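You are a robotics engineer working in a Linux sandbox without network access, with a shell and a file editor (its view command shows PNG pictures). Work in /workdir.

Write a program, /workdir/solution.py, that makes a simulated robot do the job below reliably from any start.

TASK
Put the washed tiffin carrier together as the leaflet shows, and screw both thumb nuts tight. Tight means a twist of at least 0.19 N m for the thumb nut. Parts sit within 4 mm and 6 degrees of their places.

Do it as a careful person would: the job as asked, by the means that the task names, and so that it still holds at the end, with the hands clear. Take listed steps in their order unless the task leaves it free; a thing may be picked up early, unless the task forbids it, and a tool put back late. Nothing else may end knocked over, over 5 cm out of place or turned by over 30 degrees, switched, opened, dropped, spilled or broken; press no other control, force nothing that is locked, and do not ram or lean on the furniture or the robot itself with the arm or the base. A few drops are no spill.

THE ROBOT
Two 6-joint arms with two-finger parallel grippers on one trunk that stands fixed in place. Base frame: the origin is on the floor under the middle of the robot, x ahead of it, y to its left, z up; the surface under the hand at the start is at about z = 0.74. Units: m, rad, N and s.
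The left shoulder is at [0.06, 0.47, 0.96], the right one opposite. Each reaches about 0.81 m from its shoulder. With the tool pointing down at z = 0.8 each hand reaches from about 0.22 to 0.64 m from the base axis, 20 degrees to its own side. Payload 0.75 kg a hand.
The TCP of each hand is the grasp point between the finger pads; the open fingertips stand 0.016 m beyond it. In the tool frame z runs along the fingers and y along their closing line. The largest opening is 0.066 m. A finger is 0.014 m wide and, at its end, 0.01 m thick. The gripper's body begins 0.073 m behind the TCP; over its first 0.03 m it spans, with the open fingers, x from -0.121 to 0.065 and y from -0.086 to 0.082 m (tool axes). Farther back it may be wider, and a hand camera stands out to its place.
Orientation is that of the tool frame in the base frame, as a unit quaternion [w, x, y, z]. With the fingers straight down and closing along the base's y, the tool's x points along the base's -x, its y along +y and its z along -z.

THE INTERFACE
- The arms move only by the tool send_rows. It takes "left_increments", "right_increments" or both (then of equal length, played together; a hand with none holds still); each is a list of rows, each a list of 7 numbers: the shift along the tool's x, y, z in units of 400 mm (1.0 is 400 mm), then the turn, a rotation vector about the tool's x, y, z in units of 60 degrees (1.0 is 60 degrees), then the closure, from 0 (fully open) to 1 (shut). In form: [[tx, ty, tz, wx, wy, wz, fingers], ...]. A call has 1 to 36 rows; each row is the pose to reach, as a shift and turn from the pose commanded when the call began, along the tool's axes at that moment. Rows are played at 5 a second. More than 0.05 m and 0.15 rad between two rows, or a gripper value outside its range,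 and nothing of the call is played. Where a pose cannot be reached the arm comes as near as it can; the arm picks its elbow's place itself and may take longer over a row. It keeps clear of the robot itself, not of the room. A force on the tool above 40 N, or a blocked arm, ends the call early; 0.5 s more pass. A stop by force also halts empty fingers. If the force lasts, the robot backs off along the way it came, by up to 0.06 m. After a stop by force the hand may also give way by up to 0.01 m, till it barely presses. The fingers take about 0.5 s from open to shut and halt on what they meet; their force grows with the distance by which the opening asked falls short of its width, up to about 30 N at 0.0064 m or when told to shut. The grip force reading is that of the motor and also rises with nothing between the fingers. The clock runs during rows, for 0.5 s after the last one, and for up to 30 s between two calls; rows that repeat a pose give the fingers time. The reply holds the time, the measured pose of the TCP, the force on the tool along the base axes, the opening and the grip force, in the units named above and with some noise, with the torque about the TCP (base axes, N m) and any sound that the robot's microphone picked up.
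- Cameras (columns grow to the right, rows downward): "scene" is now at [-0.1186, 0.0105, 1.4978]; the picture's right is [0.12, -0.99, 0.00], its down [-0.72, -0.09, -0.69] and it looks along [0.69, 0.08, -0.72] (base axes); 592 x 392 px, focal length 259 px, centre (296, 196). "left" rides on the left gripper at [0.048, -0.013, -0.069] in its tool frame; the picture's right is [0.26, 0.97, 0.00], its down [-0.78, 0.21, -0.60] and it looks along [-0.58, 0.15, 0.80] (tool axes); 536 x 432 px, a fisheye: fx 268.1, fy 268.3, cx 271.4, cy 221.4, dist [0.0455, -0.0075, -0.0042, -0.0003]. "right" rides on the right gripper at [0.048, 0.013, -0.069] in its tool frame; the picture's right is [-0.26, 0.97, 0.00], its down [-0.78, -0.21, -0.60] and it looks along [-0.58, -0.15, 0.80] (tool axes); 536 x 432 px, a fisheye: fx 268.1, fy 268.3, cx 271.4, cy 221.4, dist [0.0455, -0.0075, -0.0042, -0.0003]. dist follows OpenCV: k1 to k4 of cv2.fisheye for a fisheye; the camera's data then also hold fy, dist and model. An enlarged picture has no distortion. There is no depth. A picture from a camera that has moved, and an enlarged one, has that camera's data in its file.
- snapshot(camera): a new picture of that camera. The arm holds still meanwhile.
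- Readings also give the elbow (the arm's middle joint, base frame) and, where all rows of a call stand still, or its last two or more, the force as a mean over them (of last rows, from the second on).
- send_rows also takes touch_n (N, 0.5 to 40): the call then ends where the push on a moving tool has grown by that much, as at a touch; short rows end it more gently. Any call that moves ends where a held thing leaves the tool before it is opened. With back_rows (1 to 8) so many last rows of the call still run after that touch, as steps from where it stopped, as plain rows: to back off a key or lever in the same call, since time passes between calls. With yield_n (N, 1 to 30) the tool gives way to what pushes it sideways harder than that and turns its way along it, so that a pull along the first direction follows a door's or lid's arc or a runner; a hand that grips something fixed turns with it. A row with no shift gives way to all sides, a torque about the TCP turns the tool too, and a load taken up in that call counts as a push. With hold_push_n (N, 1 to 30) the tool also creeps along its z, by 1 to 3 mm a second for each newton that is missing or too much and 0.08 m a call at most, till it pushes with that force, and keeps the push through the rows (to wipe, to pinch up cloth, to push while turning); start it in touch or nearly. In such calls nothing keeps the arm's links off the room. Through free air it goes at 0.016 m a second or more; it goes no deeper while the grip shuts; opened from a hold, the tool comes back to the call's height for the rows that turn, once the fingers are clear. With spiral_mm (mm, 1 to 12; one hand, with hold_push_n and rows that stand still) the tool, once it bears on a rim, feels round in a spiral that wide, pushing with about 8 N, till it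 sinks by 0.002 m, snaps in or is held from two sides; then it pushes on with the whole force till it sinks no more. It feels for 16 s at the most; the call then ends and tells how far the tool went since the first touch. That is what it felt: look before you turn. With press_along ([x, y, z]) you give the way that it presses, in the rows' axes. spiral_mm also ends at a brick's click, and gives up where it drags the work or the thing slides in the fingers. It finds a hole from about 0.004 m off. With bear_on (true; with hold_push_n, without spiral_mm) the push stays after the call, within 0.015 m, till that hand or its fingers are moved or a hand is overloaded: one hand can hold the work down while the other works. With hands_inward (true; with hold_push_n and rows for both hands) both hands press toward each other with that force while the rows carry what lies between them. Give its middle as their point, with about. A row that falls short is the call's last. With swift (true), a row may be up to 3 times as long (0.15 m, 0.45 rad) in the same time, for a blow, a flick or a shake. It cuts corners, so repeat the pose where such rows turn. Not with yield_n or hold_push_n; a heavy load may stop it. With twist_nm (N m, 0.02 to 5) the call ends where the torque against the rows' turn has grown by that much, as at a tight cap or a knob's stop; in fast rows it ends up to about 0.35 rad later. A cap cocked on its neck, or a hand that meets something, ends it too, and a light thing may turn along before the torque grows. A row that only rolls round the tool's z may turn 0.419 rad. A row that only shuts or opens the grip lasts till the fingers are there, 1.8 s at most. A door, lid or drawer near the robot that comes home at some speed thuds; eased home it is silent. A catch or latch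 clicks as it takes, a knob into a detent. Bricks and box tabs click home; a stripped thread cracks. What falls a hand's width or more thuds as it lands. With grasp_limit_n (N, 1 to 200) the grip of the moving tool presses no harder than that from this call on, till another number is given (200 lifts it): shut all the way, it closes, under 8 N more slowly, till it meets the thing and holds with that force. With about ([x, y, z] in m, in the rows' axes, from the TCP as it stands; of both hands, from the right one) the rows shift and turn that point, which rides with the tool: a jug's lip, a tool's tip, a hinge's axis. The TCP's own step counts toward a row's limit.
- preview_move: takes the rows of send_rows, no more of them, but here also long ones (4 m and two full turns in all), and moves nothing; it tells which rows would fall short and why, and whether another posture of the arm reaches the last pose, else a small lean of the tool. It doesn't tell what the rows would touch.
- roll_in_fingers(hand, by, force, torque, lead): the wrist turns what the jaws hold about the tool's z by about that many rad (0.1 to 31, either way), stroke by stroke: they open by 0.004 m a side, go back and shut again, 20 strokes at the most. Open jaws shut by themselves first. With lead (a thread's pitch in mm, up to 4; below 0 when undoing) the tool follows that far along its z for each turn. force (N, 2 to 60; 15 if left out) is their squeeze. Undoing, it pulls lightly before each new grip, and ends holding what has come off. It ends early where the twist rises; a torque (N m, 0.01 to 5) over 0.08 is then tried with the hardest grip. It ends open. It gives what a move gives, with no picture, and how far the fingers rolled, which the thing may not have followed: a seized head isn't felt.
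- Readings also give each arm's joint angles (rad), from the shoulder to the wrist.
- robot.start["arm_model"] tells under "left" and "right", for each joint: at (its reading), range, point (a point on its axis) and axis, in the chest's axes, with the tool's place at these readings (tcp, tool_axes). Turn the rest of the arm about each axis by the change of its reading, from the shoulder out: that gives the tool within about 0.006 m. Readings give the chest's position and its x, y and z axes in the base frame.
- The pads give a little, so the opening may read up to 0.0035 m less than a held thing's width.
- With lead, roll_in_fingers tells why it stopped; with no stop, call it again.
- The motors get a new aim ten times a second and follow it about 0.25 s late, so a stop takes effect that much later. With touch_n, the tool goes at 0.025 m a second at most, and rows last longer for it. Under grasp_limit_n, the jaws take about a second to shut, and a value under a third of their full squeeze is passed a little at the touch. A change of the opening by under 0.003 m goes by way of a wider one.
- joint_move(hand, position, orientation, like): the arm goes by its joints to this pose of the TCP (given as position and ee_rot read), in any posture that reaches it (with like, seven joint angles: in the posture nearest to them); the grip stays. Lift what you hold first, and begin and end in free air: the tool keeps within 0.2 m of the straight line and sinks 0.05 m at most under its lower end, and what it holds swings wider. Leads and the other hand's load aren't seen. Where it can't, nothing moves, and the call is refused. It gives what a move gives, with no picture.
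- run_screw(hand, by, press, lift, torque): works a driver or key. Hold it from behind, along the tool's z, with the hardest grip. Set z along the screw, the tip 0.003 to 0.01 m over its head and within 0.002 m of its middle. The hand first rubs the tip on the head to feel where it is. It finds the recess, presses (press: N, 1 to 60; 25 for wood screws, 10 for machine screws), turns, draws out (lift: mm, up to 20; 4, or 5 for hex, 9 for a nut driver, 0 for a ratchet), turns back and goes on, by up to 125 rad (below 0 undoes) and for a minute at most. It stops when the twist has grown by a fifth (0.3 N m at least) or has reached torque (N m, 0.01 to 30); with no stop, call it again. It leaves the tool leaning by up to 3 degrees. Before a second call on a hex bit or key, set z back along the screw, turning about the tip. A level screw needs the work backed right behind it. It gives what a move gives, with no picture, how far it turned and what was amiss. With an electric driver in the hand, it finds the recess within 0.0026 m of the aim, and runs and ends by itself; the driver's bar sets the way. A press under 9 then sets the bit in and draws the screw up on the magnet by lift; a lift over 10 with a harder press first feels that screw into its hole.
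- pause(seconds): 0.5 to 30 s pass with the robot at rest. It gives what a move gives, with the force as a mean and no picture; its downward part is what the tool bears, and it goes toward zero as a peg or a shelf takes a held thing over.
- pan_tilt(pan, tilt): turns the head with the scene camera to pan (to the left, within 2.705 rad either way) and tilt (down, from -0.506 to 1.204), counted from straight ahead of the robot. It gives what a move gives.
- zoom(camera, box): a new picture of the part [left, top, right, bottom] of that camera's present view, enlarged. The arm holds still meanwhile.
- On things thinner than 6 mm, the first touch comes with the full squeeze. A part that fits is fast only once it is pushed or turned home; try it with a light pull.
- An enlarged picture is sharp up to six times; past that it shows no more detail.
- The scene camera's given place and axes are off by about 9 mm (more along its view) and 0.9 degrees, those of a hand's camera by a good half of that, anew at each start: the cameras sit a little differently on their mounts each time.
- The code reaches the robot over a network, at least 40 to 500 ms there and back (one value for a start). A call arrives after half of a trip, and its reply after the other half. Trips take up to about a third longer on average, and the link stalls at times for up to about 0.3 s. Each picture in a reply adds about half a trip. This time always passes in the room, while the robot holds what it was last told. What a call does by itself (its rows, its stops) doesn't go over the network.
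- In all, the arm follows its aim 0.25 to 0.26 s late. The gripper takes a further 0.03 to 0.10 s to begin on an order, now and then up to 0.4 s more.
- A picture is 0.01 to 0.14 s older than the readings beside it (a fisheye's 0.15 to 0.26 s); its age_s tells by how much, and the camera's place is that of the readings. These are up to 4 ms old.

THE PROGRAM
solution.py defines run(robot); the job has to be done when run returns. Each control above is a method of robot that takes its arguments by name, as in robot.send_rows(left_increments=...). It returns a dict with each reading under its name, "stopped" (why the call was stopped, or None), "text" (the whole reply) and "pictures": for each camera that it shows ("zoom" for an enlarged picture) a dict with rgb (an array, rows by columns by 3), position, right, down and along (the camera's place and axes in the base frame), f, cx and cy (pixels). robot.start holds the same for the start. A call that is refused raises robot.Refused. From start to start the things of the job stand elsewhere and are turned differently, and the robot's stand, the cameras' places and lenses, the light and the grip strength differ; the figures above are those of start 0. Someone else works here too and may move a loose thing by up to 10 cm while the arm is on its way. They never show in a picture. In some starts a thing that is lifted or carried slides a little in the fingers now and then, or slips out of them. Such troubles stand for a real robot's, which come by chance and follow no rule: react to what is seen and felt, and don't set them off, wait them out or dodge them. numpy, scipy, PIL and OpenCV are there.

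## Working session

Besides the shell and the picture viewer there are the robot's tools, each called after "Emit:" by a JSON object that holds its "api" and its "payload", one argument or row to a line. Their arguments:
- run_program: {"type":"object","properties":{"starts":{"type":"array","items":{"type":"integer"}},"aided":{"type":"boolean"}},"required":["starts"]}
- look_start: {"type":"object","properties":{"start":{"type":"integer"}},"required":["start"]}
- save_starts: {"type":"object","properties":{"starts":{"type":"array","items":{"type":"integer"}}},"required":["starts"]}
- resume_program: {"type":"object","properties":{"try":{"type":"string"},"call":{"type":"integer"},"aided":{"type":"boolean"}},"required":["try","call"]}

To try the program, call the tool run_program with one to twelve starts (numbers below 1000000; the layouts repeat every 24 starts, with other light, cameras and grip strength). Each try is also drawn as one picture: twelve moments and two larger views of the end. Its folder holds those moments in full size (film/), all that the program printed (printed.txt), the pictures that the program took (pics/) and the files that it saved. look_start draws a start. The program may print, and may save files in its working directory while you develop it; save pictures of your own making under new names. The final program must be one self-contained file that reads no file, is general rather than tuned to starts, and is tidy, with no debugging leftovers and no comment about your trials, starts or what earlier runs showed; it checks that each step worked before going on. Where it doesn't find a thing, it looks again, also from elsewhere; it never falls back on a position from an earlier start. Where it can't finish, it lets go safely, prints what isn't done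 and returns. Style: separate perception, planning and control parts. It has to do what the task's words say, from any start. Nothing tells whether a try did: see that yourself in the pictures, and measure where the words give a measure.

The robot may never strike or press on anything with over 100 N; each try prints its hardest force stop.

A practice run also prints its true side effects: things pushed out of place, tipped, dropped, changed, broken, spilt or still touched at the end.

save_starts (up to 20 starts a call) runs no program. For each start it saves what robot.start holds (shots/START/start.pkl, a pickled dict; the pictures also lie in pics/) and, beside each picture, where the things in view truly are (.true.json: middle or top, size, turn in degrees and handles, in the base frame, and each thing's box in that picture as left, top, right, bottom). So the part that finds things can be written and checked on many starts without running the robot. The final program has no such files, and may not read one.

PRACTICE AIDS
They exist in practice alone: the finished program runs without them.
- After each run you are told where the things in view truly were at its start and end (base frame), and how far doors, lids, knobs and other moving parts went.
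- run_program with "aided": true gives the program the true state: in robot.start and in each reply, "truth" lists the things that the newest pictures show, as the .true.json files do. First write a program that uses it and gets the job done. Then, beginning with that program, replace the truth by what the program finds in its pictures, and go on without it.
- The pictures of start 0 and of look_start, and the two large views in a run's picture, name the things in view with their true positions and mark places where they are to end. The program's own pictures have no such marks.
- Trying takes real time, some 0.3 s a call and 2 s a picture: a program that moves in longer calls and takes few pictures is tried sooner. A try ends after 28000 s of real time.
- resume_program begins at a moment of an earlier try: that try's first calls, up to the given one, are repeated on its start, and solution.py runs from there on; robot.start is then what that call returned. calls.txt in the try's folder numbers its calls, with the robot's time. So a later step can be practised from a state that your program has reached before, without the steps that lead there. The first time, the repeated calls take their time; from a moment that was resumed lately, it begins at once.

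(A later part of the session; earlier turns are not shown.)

Emit:
{"api": "run_program", "payload": {
  "starts": [50,63,54,48,35,37,25,31],
  "aided": true
}}

```text
start 50: the program crashed; ended at 591 s after 283 calls; force stops 0; side effects: tiffin nut0 is still touched; picture: runs/031_start50/film.png
truly, at the start (base frame, m): carrier frame middle [0.355, 0.081, 0.841], turned 99.0 degrees; food tin middle [0.548, -0.174, 0.777], turned -95.0 degrees; food tin middle [0.281, 0.306, 0.777], turned 99.0 degrees; food tin middle [0.522, 0.313, 0.777], turned -47.0 degrees; tin lid middle [0.297, -0.147, 0.766], turned -143.0 degrees; carrying handle middle [0.524, 0.091, 0.786], turned -87.0 degrees; thumb nut middle [0.608, 0.123, 0.748], turned -135.0 degrees; thumb nut middle [0.201, 0.108, 0.752], turned 129.0 degrees; brown draining board middle [0.399, 0.092, 0.745], turned -90.0 degrees; tiffin carrier leaflet middle [0.755, 0.045, 0.873], turned -88.0 degrees
truly, at the end (base frame, m): carrier frame middle [0.369, 0.021, 0.841], turned 89.0 degrees; food tin middle [0.369, 0.022, 0.783], turned -91.0 degrees; food tin middle [0.369, 0.021, 0.833], turned -91.0 degrees; food tin middle [0.37, 0.021, 0.883], turned -91.0 degrees; tin lid middle [0.371, 0.021, 0.921], turned -55.0 degrees; carrying handle middle [0.369, 0.02, 0.951], turned -91.0 degrees; thumb nut middle [0.624, 0.051, 0.789], turned -135.0 degrees; tiffin carrier leaflet middle [0.755, 0.045, 0.873], turned -88.0 degrees; brown draining board middle [0.399, 0.092, 0.745], turned -90.0 degrees
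lan tin [(0, 0, 0, 1)] [0.0, 0.05] 2
   watch 478 1.5 [-0.26 -0.15  0.05]
   plan lid [(1, 52, 0, 13)] [0.14, 0.14] 13
   plan lid [(1, 0, 0, 13)] [0.0, 0.07] 2
   watch 515 1.36 [-0.29  0.1   0.05]
   plan handle [(0, 46, 0, 2)] [0.28, 0.2] 5
   plan handle [(0, 0, 0, 2)] [0.0, 0.1] 2
   watch 490 1.62 [-0.25 -0.15  0.11]
   plan nut [(0, 41, 0, 5)] [1.0, 0.65] 134
   plan nut [(0, 41, 0, 5)] [1.0, 0.65] 134
Trouble: the fingers missed the nut
   likely nut [(0.85, 0), (0.23, 45), (0.25, 45), (0.26, 45), (0.56, 103)]
  nut sweep 0.00 fit 0.83 [0.616 0.061 0.74 ] 0
  nut sweep 0.00 fit 0.39 [ 0.223 -0.241  0.744] 48
   likely nut [(0.74, 90), (0.76, 90), (0.0, 45), (0.47, 45)]
  nut sweep 0.00 fit 0.68 [0.199 0.118 0.752] 90
   plan nut [(0, 68, 0, 1)] [5.57, 1.71] 195
   plan nut [(0, 68, 0, 70), (0, 42, 70, 6)] [5.57, 1.01, 0.35, 5.8] 2944
   plan nut [(0, 68, 0, 70), (0, 77, 70, 137), (1, 104, 137, 1)] [5.57, 1.01, 0.35, 1.03, 0.3, 0.35] 5556
Trouble: no hand can bring the nut to its place
Trouble: no hand can bring the nut to its place
Trouble: no hand can bring the nut to its place
Trouble: no hand can bring the nut to its place
Traceback (most recent call last):
  File "/workdir/dev/p9_job.py", line 450, in work
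    job.withdraw() if job.ready else job.get_ready()
    ~~~~~~~~~~~~^^
  File "/workdir/dev/p9_job.py", line 106, in withdraw
    self.put_down(self.planner.transfer(arm.held, self.planner.stopovers(arm.held)))
                  ~~~~~~~~~~~~~~~~~~~~~^^^^^^^^^^^^^^^^^^^^^^^^^^^^^^^^^^^^^^^^^^^^
  File "/workdir/dev/p8_planner.py", line 331, in transfer
    raise Trouble(f"no hand can bring the {part.name} to its place")
p5_arm.Trouble: no hand can bring the nut to its place

During handling of the above exception, another exception occurred:

Traceback (most recent call last):
  File "/workdir/dev/p9_job.py", line 443, in run
    work(Job(robot))
    ~~~~^^^^^^^^^^^^
  File "/workdir/dev/p9_job.py", line 457, in work
    DEV.log('TROUBLE', trouble); DEV.troubled()  #DEV
                                 ~~~~~~~~~~~~^^
  File "/workdir/dev/devtools.py", line 18, in troubled
    if TROUBLES[0]>=TROUBLES[1]: raise End('too many troubles')
                                 ^^^^^^^^^^^^^^^^^^^^^^^^^^^^^^
devtools.End: too many troubles

start 63: the program crashed; ended at 487 s after 241 calls; force stops 0; side effects: tiffin tin0 is still touched; picture: runs/031_start63/film.png
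truly, at the start (base frame, m): carrier frame middle [0.37, -0.108, 0.841], turned 167.0 degrees; food tin middle [0.544, -0.355, 0.777], turned 119.0 degrees; food tin middle [0.284, 0.195, 0.777], turned 127.0 degrees; food tin middle [0.52, 0.227, 0.777], turned -160.0 degrees; tin lid middle [0.324, -0.372, 0.766], turned -69.0 degrees; carrying handle middle [0.636, -0.121, 0.752], turned -82.0 degrees; thumb nut middle [0.224, -0.109, 0.758], turned 180.0 degrees; thumb nut middle [0.523, -0.221, 0.758], turned 148.0 degrees; brown draining board middle [0.401, -0.052, 0.745], turned -88.0 degrees
truly, at the end (base frame, m): carrier frame middle [0.345, -0.017, 0.841], turned 87.0 degrees; food tin middle [0.34, -0.018, 0.933], turned 87.0 degrees; food tin middle [0.284, 0.195, 0.777], turned 127.0 degrees; food tin middle [0.52, 0.227, 0.777], turned -160.0 degrees; tin lid middle [0.324, -0.372, 0.766], turned -69.0 degrees; carrying handle middle [0.528, 0.071, 0.786], turned -91.0 degrees; thumb nut middle [0.214, -0.105, 0.752], turned -156.0 degrees; thumb nut middle [0.523, -0.221, 0.758], turned 148.0 degrees; brown draining board middle [0.401, -0.052, 0.745], turned -88.0 degrees
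1] 0
   likely frame [(0.84, 0)]
  frame sweep 0.00 fit 0.84 [ 0.346 -0.02   0.751] 0
   likely handle [(0.84, 0), (0.74, 91), (0.54, 87), (0.58, 97)]
  handle sweep 0.00 fit 0.83 [0.53  0.069 0.751] 0
   likely nut [(0.85, 0)]
  nut sweep 0.00 fit 0.85 [ 0.526 -0.225  0.75 ] 0
   station [ 0.346 -0.02 ] [0. 0. 0. 0. 0. 0.] 0.12
   plan nut [(1, 132, 0, 23)] [0.08, 1.23] 185
   plan nut [(1, 165, 0, 21)] [0.2, 0.18] 74
   plan nut [(1, 165, 0, 21)] [0.2, 0.18] 74
   plan nut [(0, 13, 0, 19)] [0.72, 0.42] 117
   plan nut [(0, 106, 0, 1)] [0.05, 0.42] 76
   plan nut [(1, 77, 0, 15)] [0.05, 1.23] 187
   plan nut [(1, 16, 0, 19)] [0.97, 1.97] 398
   plan nut [(0, 45, 0, 17)] [0.13, 0.21] 76
   plan nut [(1, 77, 0, 15)] [0.05, 1.23] 213
   plan nut [(0, 11, 0, 19)] [1.32, 0.66] 114
   plan nut [(0, 45, 0, 17)] [0.2, 0.21] 89
   plan nut [(1, 42, 0, 5)] [0.05, 1.23] 223
   plan handle [(0, 19, 0, 1)] [0.35, 0.11] 3
   plan tin [(1, 115, 0, 2)] [0.0, 0.06] 3
   plan tin [(1, 0, 0, 2)] [0.0, 0.05] 2
   watch 478 1.48 [-0.26  0.15  0.05]
Trouble: the tin did not go on to the rods
Traceback (most recent call last):
  File "/workdir/dev/p9_job.py", line 454, in work
    job.assemble()
    ~~~~~~~~~~~~^^
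  File "/workdir/dev/p9_job.py", line 428, in assemble
    self.bring(part, lambda: seat_poses(scene, part), seats=True)
    ~~~~~~~~~~^^^^^^^^^^^^^^^^^^^^^^^^^^^^^^^^^^^^^^^^^^^^^^^^^^^
  File "/workdir/dev/p9_job.py", line 243, in bring
    self.put_on(transfer) if transfer.seats else self.put_down(transfer)
    ~~~~~~~~~~~^^^^^^^^^^
  File "/workdir/dev/p9_job.py", line 333, in put_on
    raise Trouble(f"the {part.name} did not go on to the rods")
p5_arm.Trouble: the tin did not go on to the rods

During handling of the above exception, another exception occurred:

Traceback (most recent call last):
  File "/workdir/dev/p9_job.py", line 443, in run
    work(Job(robot))
    ~~~~^^^^^^^^^^^^
  File "/workdir/dev/p9_job.py", line 457, in work
    DEV.log('TROUBLE', trouble); DEV.troubled()  #DEV
                                 ~~~~~~~~~~~~^^
  File "/workdir/dev/devtools.py", line 18, in troubled
    if TROUBLES[0]>=TROUBLES[1]: raise End('too many troubles')
                                 ^^^^^^^^^^^^^^^^^^^^^^^^^^^^^^
devtools.End: too many troubles

start 54: the program ran to its end; ended at 1333 s after 670 calls; force stops 0; side effects: none; picture: runs/031_start54/film.png
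truly, at the start (base frame, m): carrier frame middle [0.498, -0.1, 0.841], turned 98.0 degrees; food tin middle [0.684, -0.397, 0.777], turned -113.0 degrees; food tin middle [0.452, 0.154, 0.777], turned 168.0 degrees; food tin middle [0.677, 0.134, 0.777], turned 59.0 degrees; tin lid middle [0.505, -0.346, 0.766], turned 179.0 degrees; carrying handle middle [0.658, -0.097, 0.786], turned 113.0 degrees; thumb nut middle [0.365, -0.251, 0.748], turned 99.0 degrees; thumb nut middle [0.387, -0.325, 0.758], turned -106.0 degrees; brown draining board middle [0.555, -0.155, 0.745], turned -87.0 degrees
truly, at the end (base frame, m): carrier frame middle [0.423, 0.004, 0.841], turned 77.0 degrees; food tin middle [0.424, 0.004, 0.783], turned -104.0 degrees; food tin middle [0.424, 0.004, 0.833], turned -103.0 degrees; food tin middle [0.423, 0.003, 0.883], turned 77.0 degrees; tin lid middle [0.422, 0.003, 0.921], turned 153.0 degrees; carrying handle middle [0.423, 0.004, 0.951], turned 77.0 degrees; thumb nut middle [0.44, 0.076, 0.927], turned -168.0 degrees; thumb nut middle [0.406, -0.068, 0.927], turned 152.0 degrees; steamer pot middle [0.472, 0.834, 0.827], turned -123.0 degrees; deep pan middle [0.095, 0.838, 0.837], turned -90.0 degrees; stock pot middle [0.096, 0.83, 0.84], turned -116.0 degrees
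, 0.41] 49
   plan handle [(1, 40, 0, 2)] [1.2, 0.57] 4
   plan handle [(1, 16, 0, 1)] [0.1, 0.29] 3
   plan handle [(1, 16, 0, 1)] [0.11, 0.29] 3
   plan handle [(1, 16, 0, 1)] [0.15, 0.29] 3
   plan handle [(1, 57, 0, 2)] [0.14, 0.29] 3
   plan handle [(1, 61, 0, 2)] [0.2, 0.2] 3
   plan handle [(1, 33, 0, 2)] [0.1, 0.29] 3
   plan handle [(1, 6, 0, 1)] [0.57, 0.5] 9
   plan handle [(1, 56, 0, 2)] [0.33, 0.31] 4
   plan handle [(1, 57, 0, 2)] [0.28, 0.29] 4
   plan handle [(1, 60, 0, 2)] [0.3, 0.2] 3
   plan handle [(1, 33, 0, 2)] [0.36, 0.29] 3
   plan handle [(1, 36, 0, 2)] [0.48, 0.28] 3
   plan handle [(1, 33, 0, 2)] [0.1, 0.29] 3
   plan handle [(1, 32, 0, 2)] [0.1, 0.31] 3
   plan handle [(1, 32, 0, 2)] [0.15, 0.31] 3
   plan handle [(1, 57, 0, 2)] [0.14, 0.29] 3
   plan handle [(1, 33, 0, 2)] [0.1, 0.29] 3
   plan handle [(1, 33, 0, 2)] [0.1, 0.29] 3
   plan handle [(1, 57, 0, 2)] [0.15, 0.29] 3
   plan handle [(1, 60, 0, 2)] [0.21, 0.2] 3
   plan handle [(1, 32, 0, 2)] [0.11, 0.31] 3
   plan handle [(1, 33, 0, 2)] [0.1, 0.29] 3
   plan handle [(1, 33, 0, 2)] [0.13, 0.29] 3
   plan handle [(1, 33, 0, 2)] [0.24, 0.29] 3
   plan handle [(1, 41, 0, 16)] [1.18, 0.87] 44
   plan tin [(1, 105, 0, 2)] [0.42, 0.15] 6
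   plan tin [(1, 0, 0, 2)] [0.0, 0.12] 2
   watch 486 1.5 [-0.22  0.13  0.09]
   plan tin [(0, 103, 0, 2)] [0.15, 0.11] 6
   plan tin [(0, 0, 0, 2)] [0.0, 0.12] 2
   watch 486 1.5 [-0.22 -0.13  0.09]
   plan tin [(0, 213, 0, 2)] [1.32, 0.61] 3
   plan tin [(0, 0, 0, 2)] [0.0, 0.15] 2
   watch 478 1.56 [-0.26 -0.15  0.05]
   plan lid [(1, 7, 0, 6)] [0.14, 0.14] 13
   plan lid [(1, 0, 0, 6)] [0.0, 0.07] 2
   watch 486 1.51 [-0.22  0.13  0.09]
   plan handle [(1, 40, 0, 2)] [1.2, 0.57] 4
   plan handle [(1, 0, 0, 2)] [0.0, 0.24] 2
   watch 486 1.5 [-0.22  0.13  0.09]
   plan nut [(1, 106, 0, 1)] [0.05, 0.4] 51
   plan nut [(0, 16, 0, 18)] [0.05, 0.41] 49
   plan nut [(1, 106, 0, 1)] [0.05, 0.4] 51
   plan nut [(1, 0, 0, 1)] [0.0, 0.4] 4
   watch 454 1.76 [-0.22  0.19  0.11]
   watch 454 1.78 [-0.22  0.19  0.11]
   plan nut [(0, 16, 0, 20)] [0.05, 0.4] 37
   plan nut [(0, 220, 0, 3)] [1.09, 6.57] 438
   plan nut [(0, 16, 0, 20)] [0.05, 0.4] 37
   plan nut [(0, 0, 0, 20)] [0.0, 0.46] 4
   watch 454 1.82 [-0.22 -0.19  0.11]
   watch 454 1.83 [-0.22 -0.19  0.11]
Trouble: the nut did not come tight on the handle
Trouble: the right arm was stopped: stopped in row 2 (right hand): the held thing left the tool; the commanded pose is now the measured one

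start 48: the program ran to its end; ended at 1149 s after 578 calls; force stops 0; side effects: none; picture: runs/031_start48/film.png
truly, at the start (base frame, m): carrier frame middle [0.379, 0.065, 0.841], turned -90.0 degrees; food tin middle [0.56, -0.151, 0.777], turned 89.0 degrees; food tin middle [0.264, 0.29, 0.777], turned -68.0 degrees; food tin middle [0.539, 0.342, 0.777], turned 63.0 degrees; tin lid middle [0.274, -0.193, 0.766], turned 95.0 degrees; carrying handle middle [0.524, 0.065, 0.786], turned -87.0 degrees; thumb nut middle [0.248, -0.093, 0.758], turned 86.0 degrees; thumb nut middle [0.22, 0.145, 0.758], turned -110.0 degrees; brown draining board middle [0.399, 0.065, 0.745], turned -90.0 degrees
truly, at the end (base frame, m): carrier frame middle [0.359, 0.029, 0.841], turned -100.0 degrees; food tin middle [0.359, 0.028, 0.783], turned 80.0 degrees; food tin middle [0.36, 0.029, 0.833], turned 79.0 degrees; food tin middle [0.359, 0.029, 0.883], turned 80.0 degrees; tin lid middle [0.359, 0.029, 0.921], turned -35.0 degrees; carrying handle middle [0.36, 0.029, 0.951], turned -100.0 degrees; thumb nut middle [0.346, -0.044, 0.927], turned -48.0 degrees; thumb nut middle [0.372, 0.101, 0.927], turned -145.0 degrees
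00 fit 0.82 [0.256 0.288 0.751] 0
   likely lid [(0.86, 1), (0.71, 4)]
  lid sweep 0.00 fit 0.86 [ 0.266 -0.197  0.75 ] 0
   likely frame [(0.84, 0), (0.0, 0)]
  frame sweep 0.00 fit 0.84 [0.372 0.062 0.751] 0
   likely handle [(0.77, 92), (0.85, 0), (0.63, 102), (0.21, 90)]
  handle sweep 0.00 fit 0.84 [0.518 0.062 0.751] 0
   likely nut [(0.85, 0), (0.85, 0)]
  nut sweep 0.00 fit 0.84 [ 0.24  -0.097  0.75 ] 0
  nut sweep 0.00 fit 0.84 [0.212 0.142 0.75 ] 0
votes 970 0
   station [0.348 0.025] [-0.024 -0.038  0.     0.     0.     0.   ] 0.6
   plan nut [(0, 136, 0, 23)] [0.45, 2.16] 410
   plan nut [(1, 104, 0, 13)] [0.09, 0.29] 91
   plan nut [(0, 136, 0, 22)] [0.45, 0.42] 116
   plan nut [(1, 104, 0, 13)] [0.09, 0.29] 91
   plan nut [(0, 136, 0, 22)] [0.45, 0.42] 116
   plan handle [(0, 43, 0, 1)] [0.56, 0.14] 8
   plan frame [(0, 0, 0, 1)] [0.0, 0.3] 24
   plan frame [(0, 0, 0, 1)] [0.0, 0.3] 24
   plan frame [(0, 0, 0, 1)] [0.0, 0.3] 2
   plan nut [(0, 12, 0, 21)] [5.27, 1.15] 776
   plan nut [(0, 136, 0, 23)] [0.36, 2.06] 509
   plan nut [(1, 74, 0, 15)] [0.0, 0.34] 89
   plan nut [(0, 136, 0, 22)] [0.36, 0.42] 109
   plan nut [(1, 74, 0, 15)] [0.0, 0.34] 89
   plan nut [(0, 136, 0, 22)] [0.36, 0.42] 109
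   plan handle [(0, 43, 0, 1)] [0.57, 0.14] 8
   plan tin [(1, 105, 0, 1)] [0.14, 0.11] 3
   plan tin [(1, 0, 0, 1)] [0.0, 0.15] 2
   watch 510 1.26 [-0.25  0.09  0.05]
   plan tin [(0, 102, 0, 1)] [0.03, 0.0] 3
   plan tin [(0, 0, 0, 1)] [0.0, 0.0] 2
   watch 450 1.61 [-0.19 -0.16  0.09]
   plan tin [(0, 102, 0, 1)] [0.0, 0.0] 3
   plan tin [(0, 0, 0, 1)] [0.0, 0.0] 2
   watch 478 1.5 [-0.26 -0.15  0.05]
   plan lid [(1, 51, 0, 11)] [0.14, 0.14] 16
   plan lid [(1, 0, 0, 11)] [0.0, 0.07] 2
   watch 515 1.35 [-0.29  0.1   0.05]
   plan handle [(0, 42, 0, 1)] [0.58, 0.14] 8
   plan handle [(0, 0, 0, 1)] [0.0, 0.07] 2
   watch 446 1.54 [-0.17 -0.14  0.08]
   plan nut [(0, 136, 0, 23)] [0.41, 1.93] 469
   plan nut [(1, 104, 0, 13)] [0.0, 0.36] 89
   plan nut [(0, 136, 0, 22)] [0.41, 0.42] 115
   plan nut [(1, 104, 0, 13)] [0.0, 0.36] 89
   plan nut [(1, 0, 0, 13)] [0.0, 0.45] 5
   watch 478 1.48 [-0.26  0.15  0.05]
   watch 478 1.48 [-0.26  0.15  0.05]
   plan nut [(0, 141, 0, 6)] [0.58, 2.29] 705
   plan nut [(0, 136, 0, 22)] [0.05, 0.45] 84
   plan nut [(0, 136, 0, 22)] [0.05, 0.45] 84
   plan nut [(0, 0, 0, 23)] [0.0, 0.35] 6
   watch 454 1.75 [-0.22 -0.19  0.11]
   watch 454 1.75 [-0.22 -0.19  0.11]
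Trouble: the nut did not come tight on the handle

start 35: the program ran to its end; ended at 1409 s after 697 calls; force stops 0; side effects: none; picture: runs/031_start35/film.png
truly, at the start (base frame, m): carrier frame middle [0.372, -0.053, 0.841], turned -91.0 degrees; food tin middle [0.522, -0.344, 0.777], turned -58.0 degrees; food tin middle [0.298, 0.15, 0.777], turned 138.0 degrees; food tin middle [0.499, 0.166, 0.777], turned -109.0 degrees; tin lid middle [0.284, -0.277, 0.766], turned 36.0 degrees; carrying handle middle [0.48, -0.173, 0.786], turned -174.0 degrees; thumb nut middle [0.606, -0.06, 0.748], turned 14.0 degrees; thumb nut middle [0.196, -0.163, 0.753], turned 90.0 degrees; brown draining board middle [0.392, -0.053, 0.745], turned -91.0 degrees
truly, at the end (base frame, m): carrier frame middle [0.366, -0.005, 0.841], turned -101.0 degrees; food tin middle [0.365, -0.004, 0.783], turned -102.0 degrees; food tin middle [0.366, -0.004, 0.833], turned 78.0 degrees; food tin middle [0.366, -0.004, 0.883], turned -102.0 degrees; tin lid middle [0.366, -0.005, 0.921], turned -80.0 degrees; carrying handle middle [0.367, -0.004, 0.951], turned -102.0 degrees; thumb nut middle [0.352, -0.077, 0.927], turned -104.0 degrees; thumb nut middle [0.381, 0.068, 0.927], turned -174.0 degrees; steamer pot middle [0.322, 0.934, 0.827], turned -123.0 degrees
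 0, 15)] [0.0, 0.17] 39
   plan handle [(1, 56, 0, 2)] [0.18, 0.14] 5
   plan tin [(1, 117, 0, 1)] [0.04, 0.05] 3
   plan tin [(1, 0, 0, 1)] [0.0, 0.1] 2
   watch 474 1.45 [-0.23  0.13  0.05]
   plan tin [(0, 118, 0, 1)] [0.12, 0.04] 6
   plan tin [(0, 0, 0, 1)] [0.0, 0.02] 2
   watch 474 1.38 [-0.23 -0.13  0.05]
   plan tin [(0, 104, 0, 2)] [0.04, 0.03] 3
   plan tin [(0, 0, 0, 2)] [0.0, 0.02] 2
   watch 474 1.38 [-0.23 -0.13  0.05]
   plan lid [(1, 47, 0, 1)] [0.03, 0.04] 13
   plan lid [(1, 0, 0, 24)] [0.0, 0.02] 2
   watch 486 1.52 [-0.22  0.13  0.09]
   plan handle [(1, 56, 0, 2)] [0.18, 0.14] 5
   plan handle [(1, 0, 0, 2)] [0.0, 0.06] 2
   watch 474 1.45 [-0.23  0.13  0.05]
   plan nut [(1, 104, 0, 1)] [0.0, 0.21] 53
   plan nut [(1, 104, 0, 1)] [0.0, 0.21] 53
   plan nut [(1, 0, 0, 1)] [0.0, 0.22] 4
   watch 454 1.71 [-0.22  0.19  0.11]
   watch 454 1.72 [-0.22  0.19  0.11]
Trouble: a nut was not found
   likely nut [(0.33, 45), (0.26, 45), (0.17, 45), (0.23, 45)]
   likely nut [(0.52, 90), (0.54, 90)]
  nut sweep 0.00 fit 0.47 [ 0.191 -0.005  0.753] 91
  nut sweep 0.00 fit 0.61 [ 0.198 -0.163  0.747] 79
   likely nut [(0.51, 92), (0.56, 97), (0.5, 25)]
  nut sweep 0.00 fit 0.41 [ 0.222 -0.103  0.765] 91
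  nut sweep 0.00 fit 0.48 [ 0.189 -0.172  0.756] 60
  nut sweep 0.00 fit 0.45 [ 0.189 -0.152  0.757] 64
Trouble: a nut was not found
   likely nut [(0.3, 45), (0.26, 45), (0.28, 45), (0.23, 45)]
   likely nut [(0.57, 45), (0.29, 90), (0.29, 98), (0.46, 82)]
  nut sweep 0.00 fit 0.55 [ 0.183 -0.002  0.745] 45
  nut sweep 0.00 fit 0.44 [0.315 0.267 0.763] 89
   likely nut [(0.53, 70), (0.72, 90), (0.55, 45), (0.39, 99)]
  nut sweep 0.00 fit 0.52 [ 0.175 -0.082  0.753] 90
  nut sweep 0.00 fit 0.54 [ 0.179 -0.055  0.745] 45
  nut sweep 0.00 fit 0.51 [ 0.181 -0.158  0.751] 71
   likely nut [(0.45, 90), (0.2, 46), (0.27, 45), (0.35, 93)]
  nut sweep 0.00 fit 0.30 [0.177 0.125 0.753] 91
   likely nut [(0.79, 90), (0.0, 90), (0.0, 90), (0.0, 90)]
  nut sweep 0.00 fit 0.70 [ 0.201 -0.161  0.753] 91
   plan nut [(1, 1, 0, 236), (1, 5, 236, 13)] [0.38, 0.99, 0.94, 6.34] 991
   plan nut [(1, 0, 0, 338), (1, 6, 338, 13)] [0.0, 0.74, 0.94, 6.34] 878
   plan nut [(1, 5, 0, 13)] [0.35, 6.34] 740
   plan nut [(1, 4, 0, 332), (1, 15, 332, 26), (0, 166, 26, 8)] [0.35, 0.94, 0.91, 0.7, 0.71, 0.41] 5403
   plan nut [(1, 0, 0, 13)] [0.0, 2.05] 7
   watch 478 1.48 [-0.26  0.15  0.05]
   watch 450 1.65 [-0.19 -0.16  0.09]
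Trouble: the nut did not come tight on the handle

start 37: the program ran to its end; ended at 1224 s after 604 calls; force stops 0; side effects: none; picture: runs/031_start37/film.png
truly, at the start (base frame, m): carrier frame middle [0.414, -0.025, 0.841], turned -114.0 degrees; food tin middle [0.521, -0.251, 0.777], turned 169.0 degrees; food tin middle [0.305, 0.286, 0.777], turned -61.0 degrees; food tin middle [0.532, 0.286, 0.777], turned 123.0 degrees; tin lid middle [0.316, -0.313, 0.766], turned 52.0 degrees; carrying handle middle [0.577, -0.047, 0.786], turned 74.0 degrees; thumb nut middle [0.477, 0.147, 0.758], turned -177.0 degrees; thumb nut middle [0.209, -0.12, 0.751], turned 98.0 degrees; brown draining board middle [0.4, -0.025, 0.745], turned -90.0 degrees
truly, at the end (base frame, m): carrier frame middle [0.378, 0.0, 0.841], turned -100.0 degrees; food tin middle [0.378, 0.0, 0.783], turned -100.0 degrees; food tin middle [0.379, -0.001, 0.833], turned 80.0 degrees; food tin middle [0.379, 0.0, 0.883], turned 80.0 degrees; tin lid middle [0.38, 0.001, 0.921], turned -48.0 degrees; carrying handle middle [0.379, 0.001, 0.951], turned 80.0 degrees; thumb nut middle [0.391, 0.073, 0.927], turned 34.0 degrees; thumb nut middle [0.365, -0.072, 0.927], turned -82.0 degrees; steamer pot middle [0.322, 0.934, 0.827], turned -123.0 degrees
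0, 90), (0.72, 79), (0.59, 90)]
  nut sweep 0.00 fit 0.71 [ 0.201 -0.114  0.754] 100
votes 964 0
   station [0.382 0.007] [-0.032  0.025  0.     0.     0.     0.349] 0.71
   plan nut [(0, 104, 0, 1)] [0.19, 0.25] 91
   plan nut [(1, 9, 0, 7)] [0.42, 1.01] 88
   plan nut [(0, 104, 0, 1)] [0.19, 0.25] 91
   plan nut [(1, 9, 0, 7)] [0.42, 1.01] 88
   plan nut [(1, 18, 0, 19)] [5.83, 0.66] 192
   plan nut [(1, 165, 0, 21)] [0.03, 0.23] 63
   plan nut [(1, 45, 0, 5)] [1.11, 0.23] 88
   plan nut [(1, 164, 0, 9)] [0.0, 0.23] 62
   plan nut [(1, 46, 0, 18)] [0.11, 0.42] 86
   plan nut [(1, 14, 0, 19)] [0.03, 0.23] 63
   plan nut [(1, 183, 0, 7)] [0.88, 1.03] 491
   plan handle [(1, 60, 0, 1)] [0.73, 0.2] 3
   plan frame [(1, 22, 0, 1)] [0.0, 0.3] 20
   plan frame [(1, 22, 0, 1)] [0.0, 0.3] 20
   plan frame [(1, 0, 0, 1)] [0.0, 0.3] 2
   plan nut [(0, 104, 0, 1)] [0.19, 0.28] 91
   plan nut [(1, 9, 0, 7)] [0.38, 1.01] 87
   plan nut [(0, 104, 0, 1)] [0.19, 0.28] 91
   plan nut [(1, 9, 0, 7)] [0.38, 1.01] 87
   plan nut [(1, 184, 0, 20)] [6.36, 1.07] 160
   plan nut [(1, 75, 0, 3)] [0.03, 0.21] 63
   plan nut [(1, 45, 0, 5)] [1.09, 0.21] 87
   plan nut [(1, 44, 0, 17)] [0.0, 0.21] 50
   plan nut [(1, 46, 0, 18)] [0.12, 0.42] 98
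   plan nut [(1, 75, 0, 3)] [0.03, 0.21] 64
   plan nut [(1, 183, 0, 7)] [0.88, 1.03] 417
   plan handle [(1, 60, 0, 1)] [0.7, 0.2] 3
   plan tin [(1, 105, 0, 1)] [0.12, 0.08] 9
   plan tin [(1, 0, 0, 1)] [0.0, 0.15] 2
   watch 474 1.45 [-0.23  0.13  0.05]
   plan tin [(0, 103, 0, 1)] [0.04, 0.07] 3
   plan tin [(0, 0, 0, 1)] [0.0, 0.03] 2
   watch 482 1.4 [-0.19 -0.11  0.08]
   plan tin [(0, 118, 0, 2)] [0.05, 0.04] 3
   plan tin [(0, 0, 0, 2)] [0.0, 0.02] 2
   watch 474 1.43 [-0.23 -0.13  0.05]
   plan lid [(1, 47, 0, 13)] [0.04, 0.09] 13
   plan lid [(1, 0, 0, 13)] [0.0, 0.04] 2
   watch 486 1.49 [-0.22  0.13  0.09]
   plan handle [(1, 60, 0, 1)] [0.71, 0.2] 3
   plan handle [(1, 0, 0, 1)] [0.0, 0.09] 2
   watch 482 1.38 [-0.19  0.11  0.08]
   plan nut [(0, 105, 0, 13)] [0.19, 0.34] 117
   plan nut [(1, 9, 0, 8)] [0.39, 1.03] 100
   plan nut [(0, 105, 0, 13)] [0.19, 0.34] 117
   plan nut [(0, 0, 0, 13)] [0.0, 0.46] 7
   watch 450 1.67 [-0.19 -0.16  0.09]
   watch 454 1.74 [-0.22 -0.19  0.11]
   plan nut [(1, 9, 0, 7)] [0.34, 1.02] 87
   plan nut [(1, 9, 0, 7)] [0.34, 1.02] 87
   plan nut [(1, 0, 0, 8)] [0.0, 0.86] 10
   watch 490 1.6 [-0.25  0.15  0.11]
   watch 490 1.6 [-0.25  0.15  0.11]
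Trouble: the nut did not come tight on the handle

start 25: the program crashed; ended at 1364 s after 740 calls; force stops 0; side effects: none; picture: runs/031_start25/film.png
truly, at the start (base frame, m): carrier frame middle [0.385, -0.06, 0.841], turned -90.0 degrees; food tin middle [0.548, -0.351, 0.777], turned -116.0 degrees; food tin middle [0.32, 0.148, 0.777], turned -96.0 degrees; food tin middle [0.515, 0.242, 0.777], turned 51.0 degrees; tin lid middle [0.292, -0.308, 0.766], turned 146.0 degrees; carrying handle middle [0.519, -0.126, 0.786], turned -75.0 degrees; thumb nut middle [0.305, -0.19, 0.758], turned -81.0 degrees; thumb nut middle [0.426, -0.186, 0.758], turned -25.0 degrees; brown draining board middle [0.405, -0.06, 0.745], turned -90.0 degrees; tiffin carrier leaflet middle [0.747, -0.008, 0.873], turned -91.0 degrees
truly, at the end (base frame, m): carrier frame middle [0.39, -0.026, 0.841], turned -89.0 degrees; food tin middle [0.391, -0.025, 0.783], turned -89.0 degrees; food tin middle [0.391, -0.026, 0.833], turned -89.0 degrees; food tin middle [0.391, -0.028, 0.883], turned 91.0 degrees; tin lid middle [0.392, -0.029, 0.921], turned -61.0 degrees; carrying handle middle [0.391, -0.025, 0.951], turned -89.0 degrees; thumb nut middle [0.389, 0.048, 0.929], turned 44.0 degrees; thumb nut middle [0.391, -0.1, 0.927], turned 44.0 degrees; brown draining board middle [0.405, -0.06, 0.745], turned -90.0 degrees; tiffin carrier leaflet middle [0.747, -0.008, 0.873], turned -91.0 degrees
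 0.13  0.05]
   plan tin [(0, 78, 0, 2)] [0.21, 0.07] 7
   plan tin [(0, 0, 0, 2)] [0.0, 0.03] 2
   watch 474 1.48 [-0.23 -0.13  0.05]
   plan tin [(0, 104, 0, 2)] [0.03, 0.04] 3
   plan tin [(0, 0, 0, 2)] [0.0, 0.02] 2
   watch 474 1.48 [-0.23 -0.13  0.05]
   plan lid [(1, 4, 0, 17)] [0.04, 0.07] 13
   plan lid [(1, 0, 0, 17)] [0.0, 0.06] 2
   watch 478 1.51 [-0.26  0.15  0.05]
   plan handle [(1, 33, 0, 2)] [0.15, 0.1] 4
   plan handle [(1, 0, 0, 2)] [0.0, 0.05] 2
   watch 474 1.4 [-0.23  0.13  0.05]
   plan nut [(0, 136, 0, 10)] [0.05, 0.46] 61
   plan nut [(1, 75, 0, 15)] [0.01, 0.24] 75
   plan nut [(0, 136, 0, 10)] [0.05, 0.46] 61
   plan nut [(0, 0, 0, 11)] [0.0, 0.45] 7
   watch 490 1.61 [-0.25 -0.15  0.11]
   watch 490 1.6 [-0.25 -0.15  0.11]
   plan nut [(1, 75, 0, 15)] [0.01, 0.24] 75
   plan nut [(1, 75, 0, 15)] [0.01, 0.24] 75
   plan nut [(1, 0, 0, 15)] [0.0, 0.36] 6
   watch 442 1.67 [-0.23  0.2   0.05]
   watch 450 1.7 [-0.19  0.16  0.09]
Trouble: the nut did not come tight on the handle
Trouble: the left arm was stopped: stopped in row 2 (left hand): the held thing left the tool; the commanded pose is now the measured one
Trouble: the nut did not come tight on the handle
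Trouble: the nut did not come tight on the handle
Trouble: the nut did not come tight on the handle
Traceback (most recent call last):
  File "/workdir/dev/p9_job.py", line 454, in work
    job.assemble()
    ~~~~~~~~~~~~^^
  File "/workdir/dev/p9_job.py", line 434, in assemble
    self.tighten(nut, other)
    ~~~~~~~~~~~~^^^^^^^^^^^^
  File "/workdir/dev/p9_job.py", line 410, in tighten
    raise Trouble("the nut did not come tight on the handle")
p5_arm.Trouble: the nut did not come tight on the handle

During handling of the above exception, another exception occurred:

Traceback (most recent call last):
  File "/workdir/dev/p9_job.py", line 443, in run
    work(Job(robot))
    ~~~~^^^^^^^^^^^^
  File "/workdir/dev/p9_job.py", line 457, in work
    DEV.log('TROUBLE', trouble); DEV.troubled()  #DEV
                                 ~~~~~~~~~~~~^^
  File "/workdir/dev/devtools.py", line 18, in troubled
    if TROUBLES[0]>=TROUBLES[1]: raise End('too many troubles')
                                 ^^^^^^^^^^^^^^^^^^^^^^^^^^^^^^
devtools.End: too many troubles

start 31: the program ran to its end; ended at 1250 s after 602 calls; force stops 0; side effects: none; picture: runs/031_start31/film.png
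truly, at the start (base frame, m): carrier frame middle [0.453, 0.048, 0.841], turned -177.0 degrees; food tin middle [0.566, -0.197, 0.777], turned -154.0 degrees; food tin middle [0.405, 0.261, 0.777], turned -82.0 degrees; food tin middle [0.603, 0.191, 0.777], turned 179.0 degrees; tin lid middle [0.375, -0.213, 0.766], turned -91.0 degrees; carrying handle middle [0.516, -0.058, 0.786], turned -176.0 degrees; thumb nut middle [0.265, 0.079, 0.748], turned -168.0 degrees; thumb nut middle [0.279, -0.237, 0.758], turned -35.0 degrees; brown draining board middle [0.458, 0.006, 0.745], turned -91.0 degrees
truly, at the end (base frame, m): carrier frame middle [0.376, 0.016, 0.841], turned -102.0 degrees; food tin middle [0.377, 0.016, 0.784], turned -102.0 degrees; food tin middle [0.377, 0.015, 0.834], turned -102.0 degrees; food tin middle [0.376, 0.015, 0.884], turned 79.0 degrees; tin lid middle [0.377, 0.016, 0.921], turned -162.0 degrees; carrying handle middle [0.376, 0.016, 0.951], turned -101.0 degrees; thumb nut middle [0.391, 0.088, 0.929], turned 107.0 degrees; thumb nut middle [0.36, -0.057, 0.927], turned 5.0 degrees
0.751] 0
  tin sweep 0.00 fit 0.82 [0.608 0.184 0.75 ] 0
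  tin sweep 0.00 fit 0.82 [0.409 0.257 0.751] 0
   likely lid [(0.86, 0), (0.53, 2)]
  lid sweep 0.00 fit 0.86 [ 0.374 -0.219  0.75 ] 0
   likely frame [(0.85, 0)]
  frame sweep 0.00 fit 0.85 [0.393 0.007 0.751] 0
   likely handle [(0.75, 1), (0.54, 90), (0.5, 89), (0.61, 96)]
  handle sweep 0.00 fit 0.67 [ 0.519 -0.064  0.75 ] 1
   likely nut [(0.85, 0), (0.85, 0), (0.19, 45), (0.0, 45)]
  nut sweep 0.00 fit 0.84 [0.493 0.388 0.74 ] 0
  nut sweep 0.00 fit 0.83 [ 0.277 -0.241  0.75 ] 0
   station [0.377 0.007] [-0.016  0.     0.     0.     0.    -0.349] 0.65
   plan nut [(0, 74, 0, 15)] [0.0, 0.21] 52
   plan nut [(1, 45, 0, 17)] [0.07, 0.27] 78
   plan nut [(0, 74, 0, 15)] [0.0, 0.21] 52
   plan nut [(1, 45, 0, 17)] [0.07, 0.27] 78
   plan handle [(1, 58, 0, 2)] [0.55, 0.51] 8
   plan frame [(0, 22, 0, 1)] [0.0, 0.3] 20
   plan frame [(0, 22, 0, 1)] [0.0, 0.3] 20
   plan frame [(0, 0, 0, 1)] [0.0, 0.3] 2
   plan nut [(0, 180, 0, 14)] [1.18, 2.65] 608
   plan nut [(0, 74, 0, 15)] [0.0, 0.2] 52
   plan nut [(1, 45, 0, 17)] [0.07, 0.31] 91
   plan nut [(0, 74, 0, 15)] [0.0, 0.2] 52
   plan nut [(1, 45, 0, 17)] [0.07, 0.31] 91
   plan handle [(1, 58, 0, 2)] [0.55, 0.49] 8
   plan tin [(1, 105, 0, 2)] [0.24, 0.12] 6
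   likely tin [(0.58, 1), (0.4, 1)]
  tin sweep 0.00 fit 0.66 [ 0.519 -0.181  0.752] 1
   plan tin [(1, 105, 0, 2)] [0.18, 0.12] 6
   plan tin [(1, 0, 0, 2)] [0.0, 0.22] 2
   watch 474 1.35 [-0.23  0.13  0.05]
   plan tin [(0, 87, 0, 1)] [0.03, 0.03] 3
   plan tin [(0, 0, 0, 1)] [0.0, 0.02] 2
   watch 478 1.56 [-0.26 -0.15  0.05]
   plan tin [(0, 136, 0, 1)] [0.28, 0.19] 6
   plan tin [(0, 0, 0, 1)] [0.0, 0.1] 2
   watch 478 1.55 [-0.26 -0.15  0.05]
   plan lid [(1, 25, 0, 3)] [0.03, 0.23] 13
   plan lid [(1, 0, 0, 3)] [0.0, 0.2] 2
   watch 474 1.39 [-0.23  0.13  0.05]
   plan handle [(1, 58, 0, 2)] [0.62, 0.48] 8
   plan handle [(1, 0, 0, 2)] [0.0, 0.31] 2
   watch 482 1.32 [-0.19  0.11  0.08]
   plan nut [(0, 180, 0, 14)] [1.18, 2.64] 595
   plan nut [(0, 74, 0, 15)] [0.0, 0.23] 89
   plan nut [(1, 45, 0, 17)] [0.07, 0.31] 88
   plan nut [(0, 74, 0, 15)] [0.0, 0.23] 89
   plan nut [(0, 0, 0, 15)] [0.0, 0.24] 4
   watch 442 1.77 [-0.23 -0.2   0.05]
   watch 454 1.78 [-0.22 -0.19  0.11]
   plan nut [(1, 45, 0, 17)] [0.07, 0.41] 88
   plan nut [(1, 45, 0, 17)] [0.07, 0.41] 88
   plan nut [(1, 0, 0, 17)] [0.0, 0.73] 11
   watch 450 1.54 [-0.19  0.16  0.09]
   watch 450 1.54 [-0.19  0.16  0.09]
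```

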